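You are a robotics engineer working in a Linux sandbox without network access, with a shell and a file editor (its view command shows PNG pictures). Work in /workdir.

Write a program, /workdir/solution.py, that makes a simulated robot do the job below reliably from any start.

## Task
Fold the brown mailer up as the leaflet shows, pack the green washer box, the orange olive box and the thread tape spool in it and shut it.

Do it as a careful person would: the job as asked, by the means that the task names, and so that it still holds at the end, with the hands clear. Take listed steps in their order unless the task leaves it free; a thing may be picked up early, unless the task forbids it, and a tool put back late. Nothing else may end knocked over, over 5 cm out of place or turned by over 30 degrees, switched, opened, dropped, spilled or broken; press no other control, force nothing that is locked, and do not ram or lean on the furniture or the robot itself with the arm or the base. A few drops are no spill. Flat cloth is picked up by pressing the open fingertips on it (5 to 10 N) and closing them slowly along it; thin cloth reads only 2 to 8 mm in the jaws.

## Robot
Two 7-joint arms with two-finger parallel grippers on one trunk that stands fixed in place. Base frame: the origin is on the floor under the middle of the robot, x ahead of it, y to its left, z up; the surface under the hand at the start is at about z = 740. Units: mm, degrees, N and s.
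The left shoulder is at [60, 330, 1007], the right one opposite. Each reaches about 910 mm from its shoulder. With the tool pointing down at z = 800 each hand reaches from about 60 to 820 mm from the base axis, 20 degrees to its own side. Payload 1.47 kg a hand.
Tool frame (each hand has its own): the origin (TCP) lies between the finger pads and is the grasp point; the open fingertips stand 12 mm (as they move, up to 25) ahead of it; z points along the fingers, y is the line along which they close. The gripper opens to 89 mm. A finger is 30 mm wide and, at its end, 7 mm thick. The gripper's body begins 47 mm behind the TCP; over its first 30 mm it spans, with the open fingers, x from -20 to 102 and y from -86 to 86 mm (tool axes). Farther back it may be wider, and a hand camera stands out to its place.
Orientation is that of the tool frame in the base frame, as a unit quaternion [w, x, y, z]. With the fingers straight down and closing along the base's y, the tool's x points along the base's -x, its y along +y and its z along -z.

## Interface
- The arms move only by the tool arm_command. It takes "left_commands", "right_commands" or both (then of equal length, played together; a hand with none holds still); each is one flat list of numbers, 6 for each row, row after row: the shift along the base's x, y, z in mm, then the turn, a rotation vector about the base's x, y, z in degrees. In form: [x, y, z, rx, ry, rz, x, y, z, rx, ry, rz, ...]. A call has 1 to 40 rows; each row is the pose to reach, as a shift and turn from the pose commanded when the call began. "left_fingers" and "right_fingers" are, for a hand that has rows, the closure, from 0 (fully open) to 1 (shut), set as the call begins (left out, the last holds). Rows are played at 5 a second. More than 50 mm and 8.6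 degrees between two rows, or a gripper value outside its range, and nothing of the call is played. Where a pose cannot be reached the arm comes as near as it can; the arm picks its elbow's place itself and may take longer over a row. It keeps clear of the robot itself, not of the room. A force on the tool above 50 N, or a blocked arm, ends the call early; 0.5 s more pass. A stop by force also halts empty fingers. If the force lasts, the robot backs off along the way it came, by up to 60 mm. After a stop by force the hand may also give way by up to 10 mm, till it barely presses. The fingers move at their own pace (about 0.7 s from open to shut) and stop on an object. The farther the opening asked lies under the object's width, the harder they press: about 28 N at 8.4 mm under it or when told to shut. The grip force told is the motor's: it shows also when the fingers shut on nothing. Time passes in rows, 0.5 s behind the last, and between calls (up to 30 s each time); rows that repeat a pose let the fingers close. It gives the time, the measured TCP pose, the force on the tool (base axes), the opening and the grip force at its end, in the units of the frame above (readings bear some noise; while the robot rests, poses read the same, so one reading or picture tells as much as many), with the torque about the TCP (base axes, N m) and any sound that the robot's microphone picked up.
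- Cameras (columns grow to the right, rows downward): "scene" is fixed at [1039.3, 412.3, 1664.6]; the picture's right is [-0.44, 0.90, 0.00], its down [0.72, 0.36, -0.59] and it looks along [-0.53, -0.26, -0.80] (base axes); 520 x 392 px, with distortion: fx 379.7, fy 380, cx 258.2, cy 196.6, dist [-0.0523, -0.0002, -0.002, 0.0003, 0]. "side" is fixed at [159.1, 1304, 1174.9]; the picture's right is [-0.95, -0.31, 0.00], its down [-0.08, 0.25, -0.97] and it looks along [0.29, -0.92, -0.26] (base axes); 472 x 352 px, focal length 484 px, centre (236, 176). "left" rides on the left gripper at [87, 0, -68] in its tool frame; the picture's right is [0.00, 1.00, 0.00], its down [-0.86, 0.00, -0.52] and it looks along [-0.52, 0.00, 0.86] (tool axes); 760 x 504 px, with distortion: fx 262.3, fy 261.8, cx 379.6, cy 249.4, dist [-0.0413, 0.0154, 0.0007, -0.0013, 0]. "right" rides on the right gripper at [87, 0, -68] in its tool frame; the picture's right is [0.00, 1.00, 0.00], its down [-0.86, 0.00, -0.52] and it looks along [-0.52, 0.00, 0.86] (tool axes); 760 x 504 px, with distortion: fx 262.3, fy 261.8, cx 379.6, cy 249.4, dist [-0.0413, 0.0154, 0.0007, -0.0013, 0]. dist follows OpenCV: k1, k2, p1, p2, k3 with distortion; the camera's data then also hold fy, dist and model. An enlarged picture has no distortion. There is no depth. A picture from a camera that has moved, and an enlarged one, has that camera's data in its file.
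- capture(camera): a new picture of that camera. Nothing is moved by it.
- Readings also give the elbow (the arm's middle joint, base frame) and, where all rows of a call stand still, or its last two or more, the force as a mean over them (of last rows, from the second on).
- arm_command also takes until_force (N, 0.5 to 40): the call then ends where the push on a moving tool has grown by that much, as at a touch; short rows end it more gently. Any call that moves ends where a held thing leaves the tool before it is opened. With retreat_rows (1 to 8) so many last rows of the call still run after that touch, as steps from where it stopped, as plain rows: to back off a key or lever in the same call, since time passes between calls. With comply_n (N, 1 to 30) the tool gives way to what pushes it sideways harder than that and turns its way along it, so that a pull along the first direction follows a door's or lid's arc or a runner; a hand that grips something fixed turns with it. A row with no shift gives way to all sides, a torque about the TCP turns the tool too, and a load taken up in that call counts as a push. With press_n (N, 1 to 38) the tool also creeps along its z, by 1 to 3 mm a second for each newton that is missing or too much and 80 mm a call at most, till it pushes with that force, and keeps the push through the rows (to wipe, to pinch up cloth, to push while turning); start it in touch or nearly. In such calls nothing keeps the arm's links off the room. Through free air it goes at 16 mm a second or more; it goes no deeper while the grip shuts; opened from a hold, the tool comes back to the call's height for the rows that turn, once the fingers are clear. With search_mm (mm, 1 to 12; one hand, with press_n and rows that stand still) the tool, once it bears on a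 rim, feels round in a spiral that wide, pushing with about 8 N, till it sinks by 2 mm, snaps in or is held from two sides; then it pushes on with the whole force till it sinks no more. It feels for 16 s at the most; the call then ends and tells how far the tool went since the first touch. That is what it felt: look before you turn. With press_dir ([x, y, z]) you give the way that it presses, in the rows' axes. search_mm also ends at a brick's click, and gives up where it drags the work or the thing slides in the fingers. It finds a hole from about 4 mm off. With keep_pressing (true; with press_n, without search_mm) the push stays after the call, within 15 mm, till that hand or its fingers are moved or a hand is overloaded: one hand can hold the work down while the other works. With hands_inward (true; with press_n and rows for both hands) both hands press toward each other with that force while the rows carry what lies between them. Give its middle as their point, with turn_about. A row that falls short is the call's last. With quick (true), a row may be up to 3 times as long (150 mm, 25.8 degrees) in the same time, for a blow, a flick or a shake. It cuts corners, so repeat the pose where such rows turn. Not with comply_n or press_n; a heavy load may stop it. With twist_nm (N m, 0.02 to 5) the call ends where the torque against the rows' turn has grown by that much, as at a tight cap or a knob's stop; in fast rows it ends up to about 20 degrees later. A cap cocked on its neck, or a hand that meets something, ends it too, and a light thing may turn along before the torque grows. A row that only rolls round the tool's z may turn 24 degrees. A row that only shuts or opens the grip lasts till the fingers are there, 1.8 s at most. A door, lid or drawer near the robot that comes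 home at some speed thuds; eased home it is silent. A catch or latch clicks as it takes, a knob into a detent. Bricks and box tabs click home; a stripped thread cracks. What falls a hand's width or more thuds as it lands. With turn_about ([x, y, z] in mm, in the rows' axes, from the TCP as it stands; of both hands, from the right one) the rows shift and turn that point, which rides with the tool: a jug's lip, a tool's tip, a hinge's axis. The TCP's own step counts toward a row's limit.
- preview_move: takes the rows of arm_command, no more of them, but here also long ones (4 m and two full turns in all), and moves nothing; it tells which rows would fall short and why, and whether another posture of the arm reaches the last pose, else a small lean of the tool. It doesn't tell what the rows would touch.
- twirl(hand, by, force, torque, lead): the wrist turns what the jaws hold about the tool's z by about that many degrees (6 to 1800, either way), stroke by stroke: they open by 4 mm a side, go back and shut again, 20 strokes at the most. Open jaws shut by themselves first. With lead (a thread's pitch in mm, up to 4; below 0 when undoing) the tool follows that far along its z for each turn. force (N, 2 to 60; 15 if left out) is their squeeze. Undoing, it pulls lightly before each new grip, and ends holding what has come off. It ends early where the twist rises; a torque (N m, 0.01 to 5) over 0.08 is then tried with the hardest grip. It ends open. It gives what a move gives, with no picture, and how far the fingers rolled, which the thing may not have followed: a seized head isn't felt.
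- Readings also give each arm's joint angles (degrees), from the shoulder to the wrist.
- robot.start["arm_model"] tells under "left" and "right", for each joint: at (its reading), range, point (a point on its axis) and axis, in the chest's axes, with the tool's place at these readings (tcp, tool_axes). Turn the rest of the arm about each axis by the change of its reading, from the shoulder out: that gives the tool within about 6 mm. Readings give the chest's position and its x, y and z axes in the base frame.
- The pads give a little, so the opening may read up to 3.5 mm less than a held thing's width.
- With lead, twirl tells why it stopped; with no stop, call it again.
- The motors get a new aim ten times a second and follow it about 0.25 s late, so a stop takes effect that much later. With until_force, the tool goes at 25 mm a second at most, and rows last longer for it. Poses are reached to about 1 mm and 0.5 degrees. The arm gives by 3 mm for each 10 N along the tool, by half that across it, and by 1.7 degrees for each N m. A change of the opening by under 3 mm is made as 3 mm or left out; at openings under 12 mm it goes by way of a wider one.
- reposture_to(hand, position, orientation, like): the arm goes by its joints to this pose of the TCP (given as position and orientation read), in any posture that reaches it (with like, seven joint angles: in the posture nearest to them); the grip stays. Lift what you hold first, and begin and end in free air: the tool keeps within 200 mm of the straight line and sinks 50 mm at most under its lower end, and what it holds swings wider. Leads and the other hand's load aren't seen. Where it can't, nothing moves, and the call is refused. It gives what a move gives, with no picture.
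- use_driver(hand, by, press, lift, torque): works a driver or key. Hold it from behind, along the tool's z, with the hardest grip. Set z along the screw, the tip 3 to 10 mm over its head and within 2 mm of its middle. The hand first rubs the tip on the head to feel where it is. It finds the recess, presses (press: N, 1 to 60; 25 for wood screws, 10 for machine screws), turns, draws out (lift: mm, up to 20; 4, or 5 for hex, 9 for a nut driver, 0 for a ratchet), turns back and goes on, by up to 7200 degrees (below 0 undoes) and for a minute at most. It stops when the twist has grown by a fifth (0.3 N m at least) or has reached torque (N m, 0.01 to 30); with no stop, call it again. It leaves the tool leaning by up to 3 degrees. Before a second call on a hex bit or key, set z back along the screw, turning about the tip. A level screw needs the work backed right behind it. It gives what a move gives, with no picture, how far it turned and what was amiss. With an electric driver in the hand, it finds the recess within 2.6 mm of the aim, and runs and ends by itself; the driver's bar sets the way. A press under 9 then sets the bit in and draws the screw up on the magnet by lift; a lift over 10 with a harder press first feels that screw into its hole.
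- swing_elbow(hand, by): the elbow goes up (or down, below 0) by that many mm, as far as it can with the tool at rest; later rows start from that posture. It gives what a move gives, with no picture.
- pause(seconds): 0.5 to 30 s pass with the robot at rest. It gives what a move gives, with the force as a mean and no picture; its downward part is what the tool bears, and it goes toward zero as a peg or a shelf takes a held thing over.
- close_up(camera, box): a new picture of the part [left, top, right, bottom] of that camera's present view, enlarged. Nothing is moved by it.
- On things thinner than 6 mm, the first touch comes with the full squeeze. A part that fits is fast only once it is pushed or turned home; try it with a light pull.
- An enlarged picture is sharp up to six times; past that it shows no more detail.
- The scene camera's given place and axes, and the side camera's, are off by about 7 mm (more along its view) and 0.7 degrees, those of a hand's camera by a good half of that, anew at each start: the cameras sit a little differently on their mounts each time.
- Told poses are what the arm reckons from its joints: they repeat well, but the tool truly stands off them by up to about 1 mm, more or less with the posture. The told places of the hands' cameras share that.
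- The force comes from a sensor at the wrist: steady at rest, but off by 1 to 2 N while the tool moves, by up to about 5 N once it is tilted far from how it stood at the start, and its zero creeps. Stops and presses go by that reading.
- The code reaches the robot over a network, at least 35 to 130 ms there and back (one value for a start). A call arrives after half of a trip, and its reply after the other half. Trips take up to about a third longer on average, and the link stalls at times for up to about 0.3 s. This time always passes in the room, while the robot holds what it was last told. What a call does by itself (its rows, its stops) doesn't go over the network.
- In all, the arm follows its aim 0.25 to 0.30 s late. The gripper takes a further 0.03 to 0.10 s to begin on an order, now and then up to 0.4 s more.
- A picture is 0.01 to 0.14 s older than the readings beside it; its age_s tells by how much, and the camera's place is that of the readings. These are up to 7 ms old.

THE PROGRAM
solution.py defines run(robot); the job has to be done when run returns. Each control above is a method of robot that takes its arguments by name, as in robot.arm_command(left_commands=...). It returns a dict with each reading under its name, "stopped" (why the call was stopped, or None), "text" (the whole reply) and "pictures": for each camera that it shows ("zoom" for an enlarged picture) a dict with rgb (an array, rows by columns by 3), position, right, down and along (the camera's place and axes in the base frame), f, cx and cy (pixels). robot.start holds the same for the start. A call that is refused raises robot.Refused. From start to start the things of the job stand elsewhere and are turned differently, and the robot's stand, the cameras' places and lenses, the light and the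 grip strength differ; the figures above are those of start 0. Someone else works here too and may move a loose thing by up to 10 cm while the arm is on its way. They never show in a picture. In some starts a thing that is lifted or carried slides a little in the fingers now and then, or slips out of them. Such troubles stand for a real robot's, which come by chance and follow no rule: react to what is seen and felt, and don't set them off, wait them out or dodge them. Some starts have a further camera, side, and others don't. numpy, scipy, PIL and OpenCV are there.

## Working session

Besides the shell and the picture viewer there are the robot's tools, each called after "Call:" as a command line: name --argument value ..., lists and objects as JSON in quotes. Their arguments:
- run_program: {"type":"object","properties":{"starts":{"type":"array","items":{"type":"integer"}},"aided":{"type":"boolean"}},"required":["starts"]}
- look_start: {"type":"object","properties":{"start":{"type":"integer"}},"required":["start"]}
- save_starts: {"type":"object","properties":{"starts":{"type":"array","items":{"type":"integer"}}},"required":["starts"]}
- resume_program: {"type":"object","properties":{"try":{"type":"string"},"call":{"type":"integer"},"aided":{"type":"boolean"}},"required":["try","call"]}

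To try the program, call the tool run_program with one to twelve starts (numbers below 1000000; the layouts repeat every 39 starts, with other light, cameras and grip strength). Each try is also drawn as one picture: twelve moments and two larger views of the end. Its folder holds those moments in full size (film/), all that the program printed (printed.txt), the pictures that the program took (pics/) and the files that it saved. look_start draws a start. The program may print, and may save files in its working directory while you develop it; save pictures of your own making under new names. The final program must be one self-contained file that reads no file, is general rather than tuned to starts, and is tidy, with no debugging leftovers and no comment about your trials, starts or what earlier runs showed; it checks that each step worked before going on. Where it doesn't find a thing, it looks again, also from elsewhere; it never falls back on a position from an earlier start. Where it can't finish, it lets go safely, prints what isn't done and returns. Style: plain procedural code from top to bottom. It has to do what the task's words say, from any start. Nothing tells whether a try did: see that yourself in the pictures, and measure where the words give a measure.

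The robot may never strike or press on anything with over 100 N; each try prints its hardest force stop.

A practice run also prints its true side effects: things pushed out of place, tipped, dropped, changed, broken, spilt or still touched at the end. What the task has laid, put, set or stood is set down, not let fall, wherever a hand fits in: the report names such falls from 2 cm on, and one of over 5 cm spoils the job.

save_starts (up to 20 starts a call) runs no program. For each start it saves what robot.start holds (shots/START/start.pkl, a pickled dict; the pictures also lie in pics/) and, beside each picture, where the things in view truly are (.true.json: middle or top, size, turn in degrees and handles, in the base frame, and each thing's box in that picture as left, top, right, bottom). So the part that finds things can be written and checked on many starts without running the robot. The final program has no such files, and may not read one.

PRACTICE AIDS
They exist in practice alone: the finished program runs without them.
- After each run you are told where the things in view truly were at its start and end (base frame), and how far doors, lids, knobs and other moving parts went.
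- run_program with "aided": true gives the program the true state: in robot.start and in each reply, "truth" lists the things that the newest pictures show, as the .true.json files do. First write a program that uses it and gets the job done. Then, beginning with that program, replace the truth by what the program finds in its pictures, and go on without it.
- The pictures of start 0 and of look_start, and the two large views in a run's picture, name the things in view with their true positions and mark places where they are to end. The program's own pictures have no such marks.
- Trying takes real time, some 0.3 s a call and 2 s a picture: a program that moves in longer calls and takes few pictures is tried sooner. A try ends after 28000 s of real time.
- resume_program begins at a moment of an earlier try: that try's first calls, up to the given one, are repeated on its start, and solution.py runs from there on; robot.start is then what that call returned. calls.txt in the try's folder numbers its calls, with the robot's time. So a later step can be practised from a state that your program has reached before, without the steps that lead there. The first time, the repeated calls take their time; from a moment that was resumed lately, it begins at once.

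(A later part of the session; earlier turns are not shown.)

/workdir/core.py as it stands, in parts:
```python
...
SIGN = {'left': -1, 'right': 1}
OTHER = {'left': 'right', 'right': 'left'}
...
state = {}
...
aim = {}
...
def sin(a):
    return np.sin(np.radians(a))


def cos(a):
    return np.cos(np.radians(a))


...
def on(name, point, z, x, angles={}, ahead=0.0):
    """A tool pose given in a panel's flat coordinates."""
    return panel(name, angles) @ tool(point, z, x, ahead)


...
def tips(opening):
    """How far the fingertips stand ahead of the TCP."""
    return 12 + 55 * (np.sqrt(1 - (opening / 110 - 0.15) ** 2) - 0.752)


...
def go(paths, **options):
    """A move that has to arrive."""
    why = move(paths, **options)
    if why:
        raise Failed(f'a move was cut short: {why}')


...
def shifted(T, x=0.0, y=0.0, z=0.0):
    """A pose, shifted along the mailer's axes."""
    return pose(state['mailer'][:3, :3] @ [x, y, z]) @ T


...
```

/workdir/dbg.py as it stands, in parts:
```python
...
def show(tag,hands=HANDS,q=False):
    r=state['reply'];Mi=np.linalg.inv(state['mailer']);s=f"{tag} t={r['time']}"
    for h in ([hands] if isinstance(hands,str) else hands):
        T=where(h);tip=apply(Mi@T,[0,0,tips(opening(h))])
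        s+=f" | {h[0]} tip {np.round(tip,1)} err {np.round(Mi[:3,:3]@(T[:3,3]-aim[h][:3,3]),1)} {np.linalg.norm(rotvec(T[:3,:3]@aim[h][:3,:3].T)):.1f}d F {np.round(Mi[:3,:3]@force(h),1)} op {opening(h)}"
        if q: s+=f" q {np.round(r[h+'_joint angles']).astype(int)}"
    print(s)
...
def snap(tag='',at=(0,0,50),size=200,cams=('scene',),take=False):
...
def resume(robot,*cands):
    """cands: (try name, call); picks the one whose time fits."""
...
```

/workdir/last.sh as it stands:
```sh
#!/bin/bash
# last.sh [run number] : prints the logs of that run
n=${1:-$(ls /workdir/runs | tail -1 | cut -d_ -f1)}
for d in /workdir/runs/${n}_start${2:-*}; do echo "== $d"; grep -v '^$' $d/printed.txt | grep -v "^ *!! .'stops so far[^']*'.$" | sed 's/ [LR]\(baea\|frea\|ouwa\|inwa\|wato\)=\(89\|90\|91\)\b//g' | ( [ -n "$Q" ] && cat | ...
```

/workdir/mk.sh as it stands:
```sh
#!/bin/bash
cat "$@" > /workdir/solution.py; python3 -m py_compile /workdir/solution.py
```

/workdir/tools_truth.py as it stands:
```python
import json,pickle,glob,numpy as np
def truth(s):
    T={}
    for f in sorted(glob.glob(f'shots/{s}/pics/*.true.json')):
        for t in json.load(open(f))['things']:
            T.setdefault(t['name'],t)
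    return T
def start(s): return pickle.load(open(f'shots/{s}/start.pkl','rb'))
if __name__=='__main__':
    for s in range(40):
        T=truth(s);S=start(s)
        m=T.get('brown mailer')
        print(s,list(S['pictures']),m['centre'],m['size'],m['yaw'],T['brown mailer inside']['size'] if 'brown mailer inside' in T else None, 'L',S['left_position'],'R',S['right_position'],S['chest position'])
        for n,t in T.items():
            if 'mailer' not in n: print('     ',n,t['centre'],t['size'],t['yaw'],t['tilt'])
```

```bash
cd /workdir && ./last.sh 043 57 | tail -42; ls runs/043_start57; grep -n "" runs/043_start57/calls.txt | sed -n '150,230p' | cut -c1-150
```

```text
@ meant t=81.8 [470. 15. -90.]
@ mailer t=86.7 match 0.99 [471.2 15.4 -90.7] ERR [-0.8 -0.3 0.4]
@ mailer t=92.8 match 0.91 [471.2 17.9 -90.6] ERR [-0.9 2.1 0.5]
@ calibrated t=92.8 [471.2 17.9 -90.7] ERR [-0.9 2.2 0.4] edge 380.0 mounts [[3.5, 2.9, -16.1, -0.2, 0.1, -0.7], [-1.1, -4.1, 3.3, 0.1, -0.1, -0.5]]
#raise call=59 t=92.8
nulled t=106.9 | l tip [-30. 95. 6.] err [2.2 4.3 13.6] 1.1d F [-0.8 -1.7 19.1] op 61.9
@ mailer t=112.0 match 0.97 [474.6 15.4 -90.6] ERR [1.8 -0.2 0.6]
gripped t=124.4 | l tip [-32. 91.7 5.7] err [0.1 0.4 0.] 0.2d F [-1.2 -2.4 22.1] op 62.4 | r tip [34.9 -3.8 138.6] err [-0. -0.3 3.6] 0.5d F [3.5 -3.3 4.9] op 3.1
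 !! ['stopped in row 1 (left hand): the held thing left the tool; the commanded pose is now the measured one']
down t=137.7 | r tip [34.6 -57.2 37.5] err [-0.2 -1.2 2.7] 1.3d F [0.5 0. 1.7] op 2.9
raised ANG bawa=35 frwa=88 ([474.0, 16.0, 742.0], -91.0, 0)
@ mailer t=152.0 match 0.94 [435.6 -3.6 -87.5] ERR [-1. 2.6 0.4] bawa=31/32
grip t=160.0 | l tip [-103.3 163.2 64.5] err [-0.1 -0.1 -0.1] 0.4d F [0.9 0.2 -0.] op 2.9
page t=169.1 | l tip [-104.4 -35.9 85.9] err [-1.3 3.1 4.3] 1.4d F [-2.1 4.3 7.2] op 3.1 | r tip [36.8 -81.2 28.7] err [0.4 -2.6 1.9] 0.8d F [4.9 -3.6 -1.] op 3.1
page ANG frwa=50 Lbaea=-4 li=-7 ([434.0, -6.0, 741.0], -87.0, 0)
@ mailer t=186.5 match 0.95 [434.1 2.3 -89.4] ERR [-1.3 2.8 0.4] frwa=72/70 bawa=61 li=-1
walls ANG frwa=70 ([435.0, 0.0, 741.0], -90.0, 0)
@ mailer t=186.5 match 0.95 [434.2 2.3 -89.4] ERR [-1.2 2.8 0.4] frwa=72/70 bawa=62 li=-1
@ mailer t=193.4 match 0.95 [434.2 2.3 -89.4] ERR [-1.2 2.7 0.4] frwa=72/70 bawa=61/62 li=-1/-1
grip t=197.4 | r tip [41.8 -58.4 34.9] err [-0.1 -0.3 0.2] 0.3d F [-0.2 0.2 1.2] op 2.9
@ mailer t=198.3 match 0.88 [433.3 1.5 -88.7] ERR [-0.5 2.5 0.4] bawa=60/61
ear t=209.8 | l tip [-60. 46.2 33.5] err [-0.6 0.1 0.3] 0.3d F [-0.7 -0.1 -0.1] op 0.0
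ear t=222.0 | l tip [-61.8 -33.3 22.9] err [-0. -0. 0.4] 0.1d F [-0. 1. -0.4] op 0.0
@ mailer t=232.9 match 0.95 [435.3 1.2 -88.9] ERR [0.6 1.9 0.1] frwa=70/71 bawa=60 li=-2
@ mailer t=237.4 match 0.95 [435.5 1.2 -88.9] ERR [0.8 2. 0.1] frwa=70/71 bawa=60/59 li=-2/-1
grip t=241.4 | l tip [-41.6 -59.3 35.6] err [0.4 0. 0.9] 0.2d F [-0. -0.2 0.7] op 2.9
@ mailer t=242.2 match 0.93 [437.6 1.8 -88.8] ERR [0.8 2. 0.1] bawa=60/59
ear t=253.8 | r tip [59.5 46. 33.9] err [0.2 -0.1 0.5] 0.2d F [1.7 1. -1.3] op 0.0
ear t=266.2 | r tip [62.3 -33. 22.9] err [0.5 0.2 0.4] 0.3d F [-0.1 1.4 -0.7] op 0.0
ears ANG bawa=59 frwa=90 Lbaea=72 Lfrea=82 Rbaea=75 Rfrea=82 ([437.0, 0.0, 742.0], -89.0, 0)
grip t=280.2 | r tip [90.9 15.3 30.6] err [0.4 0.2 -0.3] 0.1d F [1.8 -0.3 -0.4] op 3.1
pushed t=290.1 | r tip [88.9 4.1 4.8] err [-3.4 12. 20.] 2.4d F [2.4 4.9 30.5] op 3.1
pushed ANG bawa=92 frwa=92 Lbaea=72 Lfrea=82 Rbaea=92 Rfrea=92 ([435.0, 1.0, 741.0], -88.0, 0)
settled t=293.2 | r tip [90.9 4.2 5.9] err [0.3 -0.1 0.1] 0.5d F [1.6 -0.9 1.4] op 3.1
pinched ANG bawa=88 frwa=89 li=-17 ([438.0, 2.0, 742.0], -90.0, 1)
down ANG bawa=92 frwa=71 Lfrea=82 Rbaea=82 Rfrea=65 ([462.0, 12.0, 742.0], -97.0, 0)
plough ANG bawa=92 frwa=78 Lbaea=72 Lfrea=98 Rbaea=82 Rfrea=65 Rouwa=2 ([461.0, 11.0, 744.0], -95.0, 2)
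plough ANG bawa=92 frwa=78 Lbaea=72 Lfrea=111 Rbaea=83 Rfrea=65 ([460.0, 10.0, 741.0], -94.0, 0)
squeezed ANG bawa=92 frwa=64 Lbaea=72 Lfrea=108 Rbaea=84 Rfrea=65 ([460.0, 9.0, 741.0], -94.0, 0)
FAILED the side wall is not in the jaws
end t=342.0 | l tip [-93.6 -23.3 20.9] err [-3.5 3.5 6.] 1.0d F [-7.4 3.3 11.3] op 17.6 | r tip [87.9 10.5 23.2] err [-2.6 5.8 17.4] 1.5d F [2.9 -4.4 32.3] op 3.1
failed ANG bawa=92 frwa=64 Lbaea=72 Lfrea=107 Rbaea=84 Rfrea=65 ([460.0, 9.0, 741.0], -94.0, 0)
calls.txt
film
film.png
pics
printed.txt
sheet.png
shots.pkl
solution.py
states.pkl
150:150 280.2 s arm_command
151:151 282.4 s arm_command
152:152 284.2 s arm_command
153:153 285.8 s arm_command
154:154 287.3 s arm_command
155:155 288.7 s arm_command
156:156 290.1 s arm_command
157:157 290.2 s close_up
158:158 293.2 s arm_command
159:159 295.5 s arm_command
160:160 297.5 s arm_command
161:161 303.3 s reposture_to
162:162 305.3 s arm_command
163:163 306.5 s arm_command
164:164 310.5 s arm_command
165:165 311.9 s arm_command
166:166 312.0 s close_up
167:167 315.2 s reposture_to
168:168 317.2 s arm_command
169:169 319.4 s arm_command
170:170 321.2 s arm_command
171:171 323.9 s arm_command
172:172 323.9 s close_up
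173:173 329.3 s arm_command
174:174 329.4 s close_up
175:175 335.3 s arm_command
176:176 335.3 s close_up
177:177 337.6 s arm_command
178:178 339.6 s arm_command
179:179 342.0 s arm_command
180:180 342.1 s close_up
181:181 343.2 s close_up
182:182 344.3 s close_up
```

View /workdir/runs/043_start57/sheet.png

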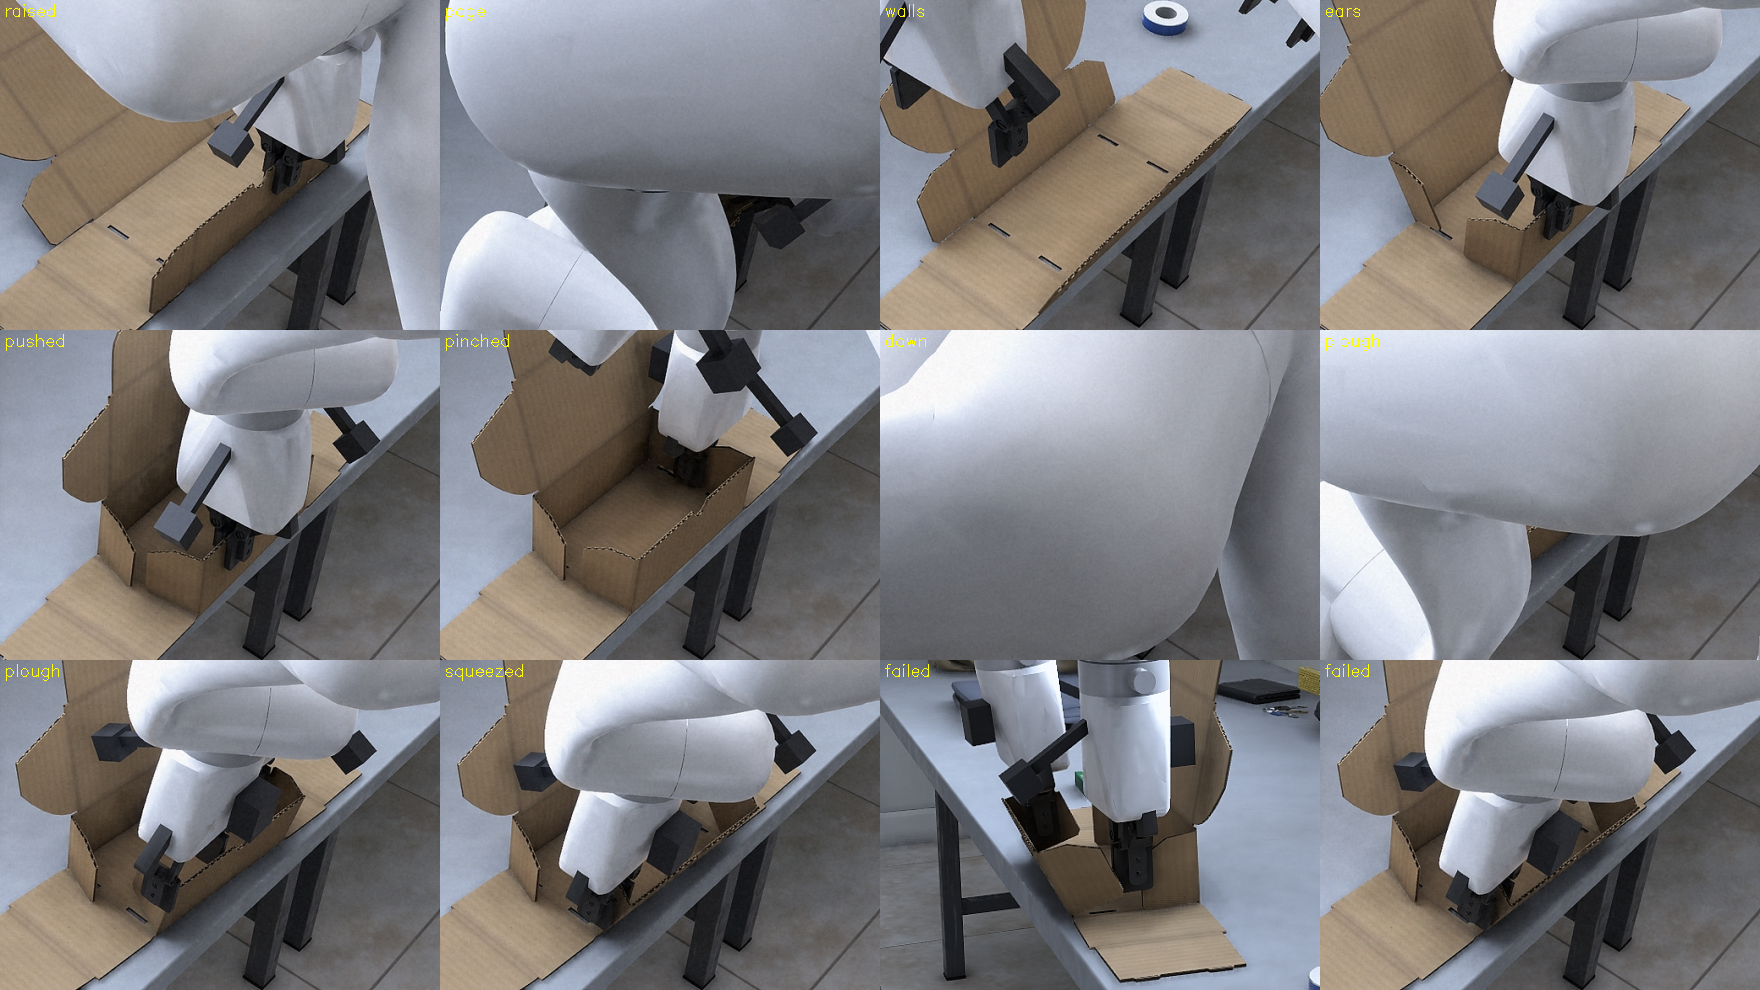

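```bash
cd /workdir && cat > e10.py <<'E'
def exp(robot):
    name,call=resume(robot,('043_start57',167))
    hand='left';s, holder = SIGN[hand], OTHER[hand]
    def jaws(x, z, slope, width=60):
        inward = np.array([-s * sin(slope), 0, cos(slope)])
        along = np.array([-s * cos(slope), 0, -sin(slope)]) * cos(6) + Y * sin(6)
        return on('base', np.array([s * x, -27, z]) + inward * width / 2, along, Y, ahead=tips(width))
    level=aim[holder]
    def rep(t):
        show(t);print('  tq',state['reply']['right_wrist_torque'],state['reply']['right_finger_force']);snap(t,at=(0,0,110),size=260,cams=('side','left'))
    rep('before')
    go({holder: shifted(level, z=116), hand: jaws(300, 30, 20)}, mm=15)
    rep('lifted')
    go({hand: [jaws(270, 22, 20), jaws(232, 22, 20)]}, mm=15)
    rep('under')
    go({holder: [shifted(level, z=95), level], hand: [aim[hand], jaws(208, 22, 20)]}, mm=12)
    rep('down')
E
./mk.sh core.py see.py lay.py fold.py dbg.py e10.py
```

```text
(no output)
```

Call:
resume_program --try "043_start57" --call 167 --aided true

```text
start 57: the program ran to its end; ended at 325 s after 11 calls; force stops 1, the hardest at 53 N; side effects: none; picture: runs/044_start57/film.png
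truly, at the start (base frame, mm): brown mailer middle [501.0, 13.0, 741.0], turned -100.0 degrees; green washer box middle [463.0, 330.0, 748.0], turned -95.0 degrees; brown mailer inside top [505.0, 12.0, 743.0], turned -100.0 degrees; orange olive box middle [660.0, 239.0, 748.0], turned 58.0 degrees; thread tape spool middle [541.0, -308.0, 748.0], turned 62.0 degrees; brown mailer right back ear middle [569.0, -116.0, 741.0], turned to 0.0 degrees (shut 90.0, open 0.0); brown mailer right inner wall middle [465.0, -187.0, 741.0], turned to 0.0 degrees (shut 90.0, open 0.0); brown mailer right wall top middle [471.0, -151.0, 741.0], turned to 0.0 degrees (shut 90.0, open 0.0); brown mailer right lid wing middle [659.0, -125.0, 741.0], turned to 0.0 degrees (shut 90.0, open 0.0); brown mailer right outer wall middle [478.0, -113.0, 741.0], turned to -0.0 degrees (shut 90.0, open 0.0); brown mailer back wall middle [590.0, -3.0, 741.0], turned to -0.0 degrees (shut 90.0, open 0.0); brown mailer right front ear middle [392.0, -85.0, 741.0], turned to -0.0 degrees (shut 90.0, open 0.0); brown mailer lid middle [678.0, -19.0, 741.0], turned to -0.0 degrees (shut 90.0, open 0.0); brown mailer left front ear middle [433.0, 142.0, 741.0], turned to -0.0 degrees (shut 90.0, open 0.0); brown mailer left wall top middle [530.0, 176.0, 741.0], turned to 0.0 degrees (shut 90.0, open 0.0); brown mailer left inner wall middle [536.0, 213.0, 741.0], turned to 0.0 degrees (shut 90.0, open 0.0)
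truly, at the end (base frame, mm): brown mailer middle [477.0, 29.0, 741.0], turned -102.0 degrees; green washer box middle [538.0, 331.0, 748.0], turned -94.0 degrees; brown mailer inside top [480.0, 29.0, 743.0], turned -102.0 degrees; orange olive box middle [654.0, 330.0, 748.0], turned 60.0 degrees; thread tape spool middle [541.0, -308.0, 748.0], turned 62.0 degrees; brown mailer right front ear middle [411.0, -60.0, 780.0], turned to 64.1 degrees (shut 90.0, open 0.0); brown mailer right back ear middle [505.0, -82.0, 781.0], turned to 58.3 degrees (shut 90.0, open 0.0); brown mailer right outer wall middle [451.0, -96.0, 742.0], turned to 0.4 degrees (shut 90.0, open 0.0); brown mailer right wall top middle [443.0, -133.0, 742.0], turned to 0.8 degrees (shut 90.0, open 0.0); brown mailer right inner wall middle [436.0, -170.0, 743.0], turned to 0.0 degrees (shut 90.0, open 0.0); brown mailer left front ear middle [452.0, 130.0, 781.0], turned to 81.6 degrees (shut 90.0, open 0.0); brown mailer left wall top middle [510.0, 192.0, 742.0], turned to 0.7 degrees (shut 90.0, open 0.0); brown mailer left inner wall middle [517.0, 228.0, 743.0], turned to 0.8 degrees (shut 90.0, open 0.0); brown mailer right lid wing middle [571.0, -100.0, 848.0], turned to -0.1 degrees (shut 90.0, open 0.0); brown mailer left outer wall middle [502.0, 155.0, 742.0], turned to 0.0 degrees (shut 90.0, open 0.0); brown mailer front wall middle [410.0, 43.0, 774.0], turned to 70.8 degrees (shut 90.0, open 0.0)
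truly, parts that move: brown mailer right back ear turns from 90 (shut) to 0 (open) degrees: 0 at the start, -1.3 to 142.8 on the way, 58.3 at the end; brown mailer right inner wall turns from 90 (shut) to 0 (open) degrees: 0 at the start, -0.1 to 0 on the way, 0 at the end; brown mailer right wall top turns from 90 (shut) to 0 (open) degrees: 0 at the start, -0.1 to 0.8 on the way, 0.8 at the end; brown mailer right lid wing turns from 90 (shut) to 0 (open) degrees: 0 at the start, -0.1 to 0.5 on the way, -0.1 at the end; brown mailer right outer wall turns from 90 (shut) to 0 (open) degrees: -0 at the start, -0 to 0.5 on the way, 0.4 at the end; brown mailer back wall turns from 90 (shut) to 0 (open) degrees: -0 at the start, -0 to 91.5 on the way, 64.2 at the end; brown mailer right front ear turns from 90 (shut) to 0 (open) degrees: -0 at the start, -1.8 to 156.5 on the way, 64.1 at the end; brown mailer lid turns from 90 (shut) to 0 (open) degrees: -0 at the start, -16.8 to 1.8 on the way, -15.8 at the end
```

```bash
cd /workdir && ./last.sh 044 57
```

```text
== /workdir/runs/044_start57
resumed 043_start57 167 [437.6 1.8 -88.8]
before t=315.2 | l tip [-285.9 -26.3 117.] err [0.3 0.2 0.1] 0.4d F [0.2 1. 0.1] op 0.0 | r tip [90. 4.2 7.2] err [-0.5 0. 1.4] 0.3d F [-0.2 0.3 2.2] op 3.1
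 tq [-0.03, -0.23, -0.03] 24.9
before ANG bawa=88 frwa=89 Lfrea=82 li=-17 ([438.0, 2.0, 742.0], -89.0, 0)
lifted t=317.8 | l tip [-285.9 -26.2 57.3] err [0.3 0.3 0.4] 0.2d F [0.6 0.8 -0.1] op 0.0 | r tip [90.2 4.3 122.3] err [-0.3 0.3 0.5] 0.1d F [-0.1 -0.2 -0.8] op 3.1
 tq [-0.05, 0.0, 0.0] 24.4
lifted ANG bawa=64 frwa=71 Lfrea=82 li=-16 Rbaea=58 Rfrea=82 ([473.0, 18.0, 791.0], -115.0, 13)
under t=320.6 | l tip [-217.7 -26.3 48.8] err [0.5 0.2 -0.1] 0.1d F [0.6 0.9 0.] op 0.0 | r tip [90.5 4.1 121.8] err [0. 0.1 -0.] 0.1d F [0.2 -0.3 -0.9] op 3.1
 tq [0.01, -0.01, 0.0] 24.7
under ANG bawa=64 frwa=71 Lfrea=82 Rbaea=59 Rfrea=82 ([473.0, 17.0, 791.0], -115.0, 13)
 !! ['stopped in row 10 (right hand): the force on the tool passed its limit at 53 N (the readings are from after the stop); the commanded pose is now the m']
FAILED a move was cut short: stopped in row 10 (right hand): the force on the tool passed its limit at 53 N (the readings are from after the stop); the commanded pose is now the measured one
end t=324.5 | l tip [-196. -25.8 48.8] err [0. 0. 0.] 0.0d F [0.6 1.4 0.] op 0.0 | r tip [88.6 11.9 33.7] err [0. 0. 0.] 0.0d F [0.1 -0.6 -0.9] op 0.0
failed ANG frwa=71 Lfrea=82 Rbaea=58 Rfrea=64 ([477.0, 29.0, 741.0], -102.0, 0)
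```

View /workdir/runs/044_start57/sheet.png

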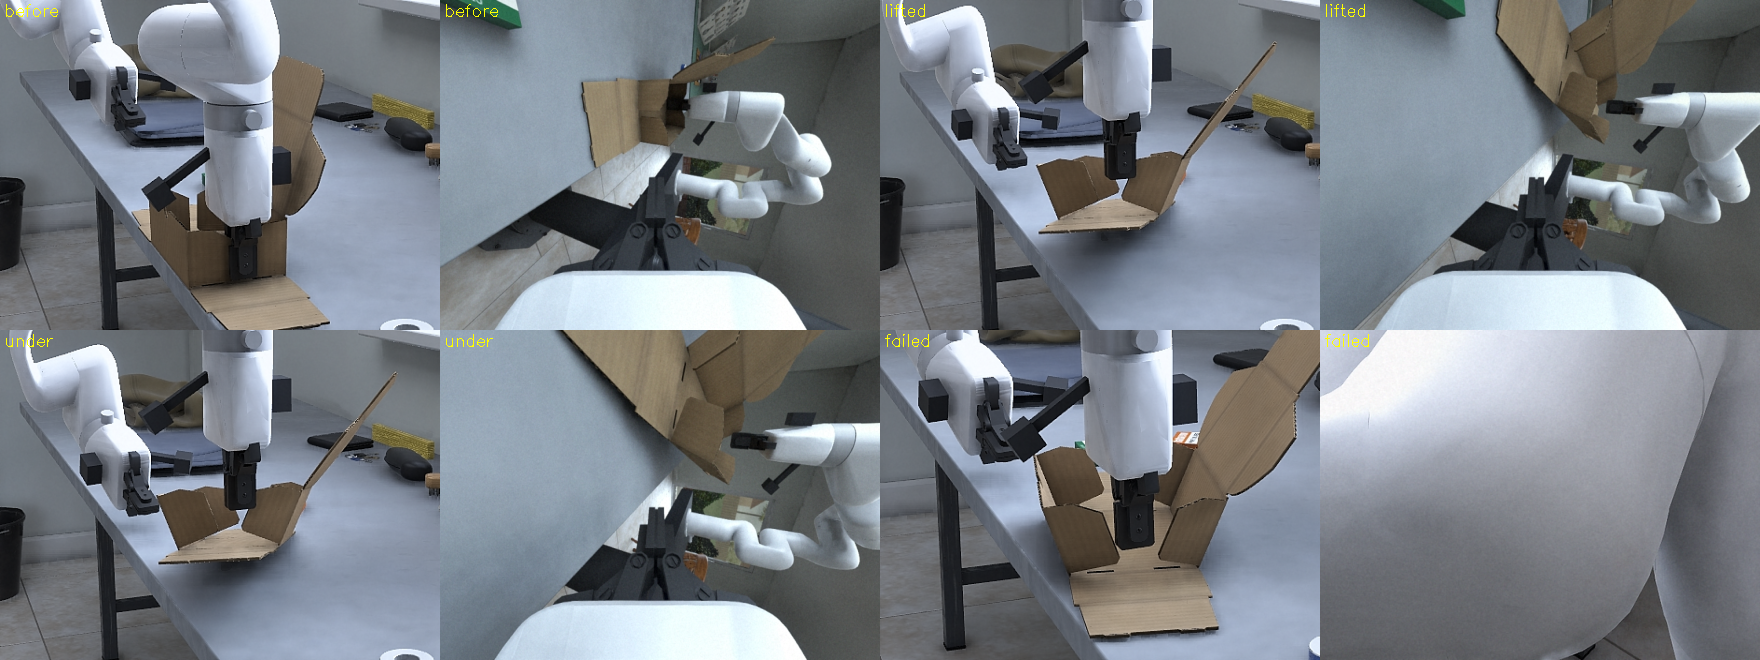

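```bash
cd /workdir && grep -v '^$' runs/043_start60/printed.txt | tail -8 | cut -c1-400; grep -rh "out of reach" runs/*/printed.txt | cut -c1-260 | sort | uniq -c | sort -rn | head; sed -n 1,200p fake.py
```

```text
#raise call=73 t=135.6
nulled t=151.2 | l tip [-30.5  95.    5.3] err [ 2.2  5.1 14. ] 1.5d F [-1.7 -1.3 21.1] op 61.5
@ mailer t=156.5 match 0.98 [470.7  15.2 -91.5] ERR [ 2.  -0.7  0.5]
gripped t=168.6 | l tip [-30.8  92.5   5.4] err [0.1 0.3 0.1] 0.1d F [-1.7 -1.4 22.4] op 62.1 | r tip [ 35.   -5.  138.1] err [-0.1 -1.3  3.2] 0.3d F [ 1.6 -3.8  5.6] op 3.2
   !! ['right hand out of reach, approached as far as the arm can: row 9 (row 9: the arm would meet the other arm; short by 4.0 mm and 1.0 degrees)']
FAILED a move was cut short: out of reach
end t=171.1 | l tip [-30.7  92.5   5.2] err [0.1 0.3 0. ] 0.2d F [-1.9 -1.4 22.4] op 61.5 q [26 50  1 75  8 72 21] | r tip [ 35.9  52.9 149.8] err [0. 0. 0.] 0.0d F [ 1.9 -1.6  3.5] op 3.2 q [ 31  18   4 102  -2  59 -53]
failed   ANG bawa=90 ([525.0, 13.0, 798.0], -92.0, 90)
      1 FAILED a move was cut short: out of reach
      1    !! ['right hand out of reach, approached as far as the arm can: row 9 (row 9: the arm would meet the other arm; short by 4.0 mm and 1.0 degrees)']
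      1    !! ['right hand out of reach, approached as far as the arm can: row 2 (row 2: the arm would meet the other arm; short by 7.0 mm and 7.0 degrees)']
      1    !! ['right hand out of reach, approached as far as the arm can: row 2 (row 2: the arm would meet the other arm; short by 5.0 mm and 5.0 degrees)']
      1    !! ['right hand out of reach, approached as far as the arm can: row 2 (row 2: joint 2, 7 at its end (1 is at the shoulder); short by 9.0 mm and 1.0 degrees)']
      1    !! ['right hand out of reach, approached as far as the arm can: row 18 (row 18: joint 2, 7 at its end (1 is at the shoulder); short by 3.0 mm and 1.0 degrees)']
      1    !! ['right hand out of reach, approached as far as the arm can: row 15 (row 15: joint 2, 7 at its end (1 is at the shoulder); short by 6.0 mm and 3.0 degrees)']
      1    !! ['right hand out of reach, approached as far as the arm can: row 1 (row 1: the arm would meet the other arm; short by 8.0 mm and 8.0 degrees)']
      1    !! ['right hand out of reach, approached as far as the arm can: row 1 (row 1: the arm would meet the other arm; short by 7.0 mm and 6.0 degrees)']
      1    !! ['right hand out of reach, approached as far as the arm can: row 1 (row 1: the arm would meet the other arm; short by 6.0 mm and 5.0 degrees)']
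# kinematic stand-in: python3 fake.py START [-c]   (world follows the program's belief)
import sys,os,inspect,time
from tools_truth import truth,start
exec(compile(open('solution.py').read(),'solution.py','exec'))
src=open('geo.py').read();exec(src[src.index('def boxpts'):]);OUT=OUTLINES
class Fake:
    class Refused(Exception): pass
    def __init__(s,n,coll):
        s.start=start(n);s.T=truth(n);s.r={k:v for k,v in s.start.items() if k!='pictures'};s.t=0;s.coll=coll;s.calls=0;s.pics=0
        s.q={h:np.array(s.r[h+'_joint angles']) for h in HANDS};s.P={};s.w={h:88.8 for h in HANDS};s.said={}
        for h in HANDS:
            w,x,y,z=s.r[h+'_orientation'];s.P[h]=pose(s.r[h+'_position'],Rotation.from_quat([x,y,z,w]).as_matrix())
        s.edge={0:380,1:430,7:430,8:330,9:330,10:280,11:430,14:430,15:430,16:330,20:330,24:330,25:330,26:330,28:280,29:430,30:280,31:430,32:330,33:330,34:280,36:330,37:430,38:430}.get(n,380)+2
    def who(s): return [f.function for f in inspect.stack(0) if f.filename=='solution.py' and f.function not in('move','go','run','exp','<listcomp>','g')]
    def say(s,key,text):
        k=('<'.join(s.who()[:3]),key)
        if k not in s.said: print('  ##',k[0],text)
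        s.said[k]=1
    def reply(s,stopped=None):
        s.calls+=1
        for h in HANDS:
            x,y,z,w=Rotation.from_matrix(s.P[h][:3,:3]).as_quat()
            s.r.update({h+'_position':s.P[h][:3,3].tolist(),h+'_orientation':[w,x,y,z],h+'_opening':s.w[h],h+'_joint angles':s.q[h]})
        s.r.update(time=round(s.t,1),stopped=stopped,text='time click'*('roll_side' in s.who()),heard='click, click');return dict(s.r)
    def hit(s,h,T,limit,tag):
        if s.coll and 'mailer' in state and (not ONLY or set(s.who())&set(ONLY)):
            o=OTHER[h];c=clear(T,round(s.w[h]/4)*4,limit=limit,other=(s.P[o],round(s.w[o]/4)*4) if np.linalg.norm(s.P[o][:3,3]-T[:3,3])<330 else None)
            for part in __import__('re').findall(r'\S+\|[^:]+:-?\d+',c):
                if tag=='swing' or not part.startswith('finger') or 'OTHER' in part: s.say((h,tag,part.split(':')[0]),f'{h} {tag} {part}')
    def arm_command(s,**k):
        n=0;P0=dict(s.P);who=s.who();stop=None
        for h in HANDS:
            if h+'_fingers' in k:
                assert h+'_commands' in k
                s.w[h]=(1-k[h+'_fingers'])*88.8
                if s.w[h]<1:
                    s.w[h]=0 if set(who[:3])&{'slide_blank','fold_ears','open_lid_wide','nudge'} else 9.3 if set(who)&{'roll_side','hold_wall'} else 3
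                    if 'pick_up' in who: s.w[h]=[f.frame.f_locals['across'] for f in inspect.stack(0) if f.function=='pick_up'][0]-1
        rows={h:np.reshape(k[h+'_commands'],(-1,6)) for h in HANDS if h+'_commands' in k};n=len(list(rows.values())[0]);assert n<=40 and all(len(r)==n for r in rows.values())
        if 'until_force' in k and who[0] in('bear_down',): n=min(n,5);stop='touch'
        for i in range(n):
            for h,r in rows.items():
                T=pose(P0[h][:3,3]+r[i,:3],rot(r[i,3:])@P0[h][:3,:3])
                assert np.linalg.norm(T[:3,3]-s.P[h][:3,3])<=50 and np.linalg.norm(rotvec(T[:3,:3]@s.P[h][:3,:3].T))<=8.6
                if np.abs(T-s.P[h]).max()>1e-3:
                    q,m=joints_for(h,T,0,[s.q[h]])
                    if m<8 or np.abs(q-s.q[h]).max()>30 or q[3]<35: s.say((h,'ik'),f'{h} IK margin {m:.0f} q {np.round(q).astype(int)} jump {np.abs(q-s.q[h]).max():.0f}')
                    s.q[h]=q;s.P[h]=T;s.hit(h,T,3,'row');REC.append((who,h,np.linalg.inv(state['mailer'])@T,False))
        for h in HANDS: s.r[h+'_wrist_force']=[0,0,22. if who[0]=='bear_down' and k.get(h+'_commands',[0]*3)[2]<0 and not stop else 0]
        s.t+=n*.2+.6;return s.reply(stop)
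    def reposture_to(s,hand,position,orientation,like):
        w,x,y,z=orientation;T=pose(position,Rotation.from_quat([x,y,z,w]).as_matrix());q,m=joints_for(hand,T,0,[like])
        if m<8 or q[3]<35: s.say((hand,'ik'),f'{hand} swing IK margin {m:.0f} q {np.round(q).astype(int)}')
        if np.abs(q-s.q[hand]).max()>170: s.say((hand,'big'),f'{hand} big swing {np.round(s.q[hand]).astype(int)} -> {np.round(q).astype(int)}')
        for t in np.linspace(0,1,14): s.hit(hand,fk(hand,s.q[hand]+(q-s.q[hand])*t),18,'swing')
        REC.append((s.who(),hand,np.linalg.inv(state.get('mailer',np.eye(4)))@T,True))
        s.t+=1+np.abs(q-s.q[hand]).max()/35;s.q[hand]=q;s.P[hand]=T;return s.reply()
    def pause(s,seconds): s.t+=seconds;return s.reply()
    def close_up(s,camera,box): return {'pictures':{'zoom':{'rgb':np.zeros((30,40,3),np.uint8)}}}
    def capture(s,camera):
        s.pics+=1
        if camera not in HANDS: return {'pictures':{camera:s.start['pictures'][camera]}}
        C=s.P[camera]@pose([87,0,-68],np.column_stack([[0,1,0],unit([-.857,0,-.516]),unit([-.516,0,.857])]))
        p=dict(position=C[:3,3],right=C[:3,0],down=C[:3,1],along=C[:3,2],f=262.3,cx=379.6,cy=249.4)
        v={'hand':camera,'pose':C,'focal':262.3,'centre':[379.6,249.4]};im=np.full((504,760,3),(150,138,128),np.uint8)
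        def fill(P,col):
            P=np.array(P,float)
            if ((P-C[:3,3])@C[:3,2]).min()>10: cv2.fillConvexPoly(im,cv2.convexHull(np.int32(project(v,P,np.zeros(6))*16)),col,cv2.LINE_AA,4)
        for x in range(s.edge,1000,100):
            for y in range(-600,700,100): fill([(x+a,y+b,740) for a in(0,101) for b in(0,101)],(170,170,170))
        m=s.T['brown mailer'];pl=place_of(state['mailer']) if 'mailer' in state else [*m['centre'][:2],m['yaw']]
        for b in slabs(panels_at(pl,())): fill(b,(170,142,107))
        for n,col in zip(THINGS,((40,120,60),(200,90,40),(40,50,110))):
            t=things.get(n);t=[*s.T[n]['centre'][:2],s.T[n]['yaw']] if t is None else t;l,w=THINGS[n]
            sh=[(26*cos(a),26*sin(a)) for a in range(0,360,15)] if l==w else [(a*l/2,b*w/2) for a in(-1,1) for b in(-1,1)]
            fill(apply(lying(*t,740),[(x,y,z) for x,y in sh for z in(0,16)]),col)
            if l==w: fill(apply(lying(*t,740),[(x,y,16) for x,y in sh]),(230,230,230));fill(apply(lying(*t,740),[(x*.45,y*.45,16) for x,y in sh]),(60,70,120))
        cast=state['casts'].get(camera,np.zeros(3));g=np.exp([cast[0]/2-cast[1]/3,cast[1]/6,-cast[0]/2-cast[1]/3])
        p['rgb']=np.uint8(np.clip(im*g,0,255));return {'pictures':{camera:p}}
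REC=[]
ONLY=[a[2:] for a in sys.argv if a.startswith('--')]
os.makedirs('/tmp/fk',exist_ok=True)
for n in [int(a) for a in sys.argv[1:] if a.isdigit()]:
    print('==== start',n);state.clear();things.clear();fold.clear();os.chdir('/workdir');F=Fake(n,'-c' in sys.argv);os.chdir('/tmp/fk')
    if '-q' in sys.argv: show=snap=lambda *a,**k:None
    _p=print;print=lambda *a,**k:None if a and isinstance(a[0],str) and a[0].startswith('\n\n\n') else _p(*a,**k)
    run(F);print=_p;print('time',round(F.t),'calls',F.calls,'pictures',F.pics)
    pickle.dump(REC,open('/workdir/rec.pkl','wb'))
```

```bash
cd /workdir && G='^(down|plough|squeezed|left|right|dragged|settled|pinched) ' ./last.sh 043 '5[468]' | cut -c1-170
```

```text
== /workdir/runs/043_start54
down t=141.2 | r tip [35.5 -57.6 36.2] err [0.5 -1.8 1.4] 1.5d F [-0.7 0.2 0.9] op 2.9
settled t=294.0 | r tip [90.4 3.6 3.6] err [-0.1 0.7 0.2] 0.4d F [1.7 -0.7 1.4] op 3.2
pinched ANG bawa=87 frwa=89 li=-14 Rbaea=88 Rfrea=87 ([492.0, 0.0, 741.0], -92.0, 0)
down ANG bawa=86 frwa=88 Linwa=14 Louwa=23 Lwato=23 Rouwa=2 ([488.0, -3.0, 744.0], -89.0, 1)
plough ANG bawa=84 frwa=87 Louwa=85 Lwato=40 Rbaea=92 Rfrea=92 ([487.0, -5.0, 741.0], -88.0, 0)
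plough ANG bawa=85 frwa=88 Linwa=25 Lwato=95 Rbaea=92 Rfrea=92 ([487.0, -5.0, 741.0], -88.0, 0)
squeezed ANG bawa=86 frwa=89 Linwa=110 Lwato=70 ([487.0, -1.0, 741.0], -89.0, 0)
dragged t=343.0 | l tip [-90.1 -24.9 11.3] err [-0.2 2. 13.3] 0.4d F [-7.3 -7.4 25.8] op 9.6
left ANG bawa=86 frwa=89 Linwa=100 Lwato=81 ([487.0, -2.0, 742.0], -89.0, 0)
down ANG bawa=86 frwa=89 Linwa=99 Lwato=81 Rfrea=83 Rinwa=10 Rouwa=33 Rwato=11 ([487.0, -3.0, 744.0], -89.0, 1)
plough ANG frwa=89 Linwa=99 Lwato=81 Rinwa=10 Rwato=13 ([486.0, -2.0, 743.0], -89.0, 1)
plough ANG frwa=89 Linwa=99 Lwato=81 Rinwa=19 Rwato=99 ([486.0, -2.0, 742.0], -89.0, 0)
squeezed ANG frwa=89 Linwa=99 Lwato=81 Rinwa=110 Rwato=70 ([486.0, -3.0, 742.0], -89.0, 0)
dragged t=384.9 | r tip [90.2 -24.9 10.8] err [0.1 1.9 12.8] 0.6d F [7.1 -8.8 25.2] op 9.6
right ANG Linwa=98 Lwato=81 Rinwa=98 Rwato=82 ([486.0, -3.0, 741.0], -89.0, 0)
== /workdir/runs/043_start56
down t=121.5 | r tip [34.2 -55.6 38.1] err [-0.7 0.6 3.3] 0.7d F [-0.6 -0. 1.4] op 2.9
settled t=279.6 | r tip [90.2 2.8 4.2] err [-0.2 0.6 0.8] 0.3d F [-0.7 0.1 1.6] op 3.1
pinched ANG bawa=87 frwa=89 li=-15 Rfrea=88 ([446.0, 1.0, 741.0], -92.0, 0)
down ANG bawa=85 frwa=88 Linwa=11 Louwa=32 Lwato=12 ([443.0, 0.0, 743.0], -91.0, 1)
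plough ANG bawa=86 frwa=88 Linwa=10 Lwato=12 ([443.0, 0.0, 743.0], -90.0, 1)
plough ANG bawa=86 frwa=88 Linwa=19 Lwato=99 ([442.0, 0.0, 741.0], -90.0, 0)
squeezed ANG bawa=86 frwa=88 Linwa=109 Lwato=71 ([443.0, 1.0, 741.0], -91.0, 0)
dragged t=330.5 | l tip [-90.1 -25.4 9.1] err [-0. 1.4 11.1] 0.6d F [-6.1 -7. 27.] op 9.6
left ANG bawa=86 frwa=88 Linwa=99 Lwato=82 ([443.0, 0.0, 742.0], -91.0, 0)
down ANG bawa=85 frwa=88 Linwa=98 Lwato=82 Rfrea=82 Rinwa=9 Rouwa=34 Rwato=10 ([443.0, 0.0, 744.0], -90.0, 1)
plough ANG frwa=88 Linwa=98 Lwato=82 Rinwa=11 Rwato=13 ([443.0, 1.0, 743.0], -91.0, 1)
plough ANG frwa=88 Linwa=98 Lwato=82 Rinwa=19 Rwato=99 ([443.0, 0.0, 742.0], -90.0, 0)
squeezed ANG frwa=88 Linwa=98 Lwato=82 Rinwa=108 Rwato=72 ([443.0, 0.0, 742.0], -90.0, 0)
dragged t=371.0 | r tip [89.7 -25. 9.9] err [-0.2 1.7 11.9] 0.7d F [5.6 -6.7 26.4] op 9.6
right ANG Linwa=97 Lwato=82 Rinwa=96 Rwato=83 ([443.0, 0.0, 741.0], -91.0, 0)
== /workdir/runs/043_start58
down t=152.2 | r tip [34.8 -57.9 37.3] err [-0.1 -2. 2.5] 1.4d F [-0.3 -0.2 1.2] op 2.7
settled t=309.9 | r tip [90.8 3.5 4.] err [0.4 0.2 0.4] 0.2d F [1.1 -0.4 1.3] op 3.1
pinched ANG bawa=88 frwa=88 li=-16 ([442.0, 0.0, 741.0], -90.0, 0)
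down ANG bawa=87 frwa=88 Linwa=14 Louwa=21 Lwato=28 Rouwa=2 ([440.0, 0.0, 744.0], -89.0, 1)
plough ANG bawa=85 frwa=87 Linwa=2 Louwa=84 Lwato=40 Rbaea=92 Rfrea=92 ([440.0, -3.0, 741.0], -88.0, 0)
plough ANG bawa=85 frwa=87 Linwa=23 Lwato=97 Rbaea=92 Rfrea=92 ([440.0, -3.0, 741.0], -88.0, 0)
squeezed ANG bawa=85 frwa=87 Linwa=109 Lwato=72 ([441.0, 0.0, 742.0], -89.0, 0)
dragged t=361.8 | l tip [-89.6 -25.6 12.6] err [0.4 1.3 14.6] 0.5d F [-8. -9.4 33.6] op 9.2
left ANG bawa=85 frwa=87 Linwa=98 Lwato=82 ([441.0, 0.0, 742.0], -89.0, 0)
down ANG bawa=86 frwa=87 Linwa=98 Lwato=82 Rfrea=83 Rinwa=8 Rouwa=36 Rwato=9 ([441.0, -1.0, 743.0], -89.0, 1)
plough ANG frwa=87 Linwa=98 Lwato=82 Rinwa=11 Rwato=13 ([441.0, -1.0, 743.0], -89.0, 1)
plough ANG frwa=87 Linwa=98 Lwato=82 Rinwa=19 Rwato=99 ([441.0, -1.0, 742.0], -89.0, 0)
squeezed ANG frwa=87 Linwa=98 Lwato=82 Rinwa=110 Rwato=71 ([441.0, 0.0, 742.0], -89.0, 0)
dragged t=404.2 | r tip [89.3 -26.3 11.9] err [-0.7 0.5 13.9] 0.5d F [9. -9.7 33.6] op 9.7
right ANG Linwa=97 Lwato=82 Rinwa=97 Rwato=83 ([441.0, 0.0, 741.0], -89.0, 0)
```

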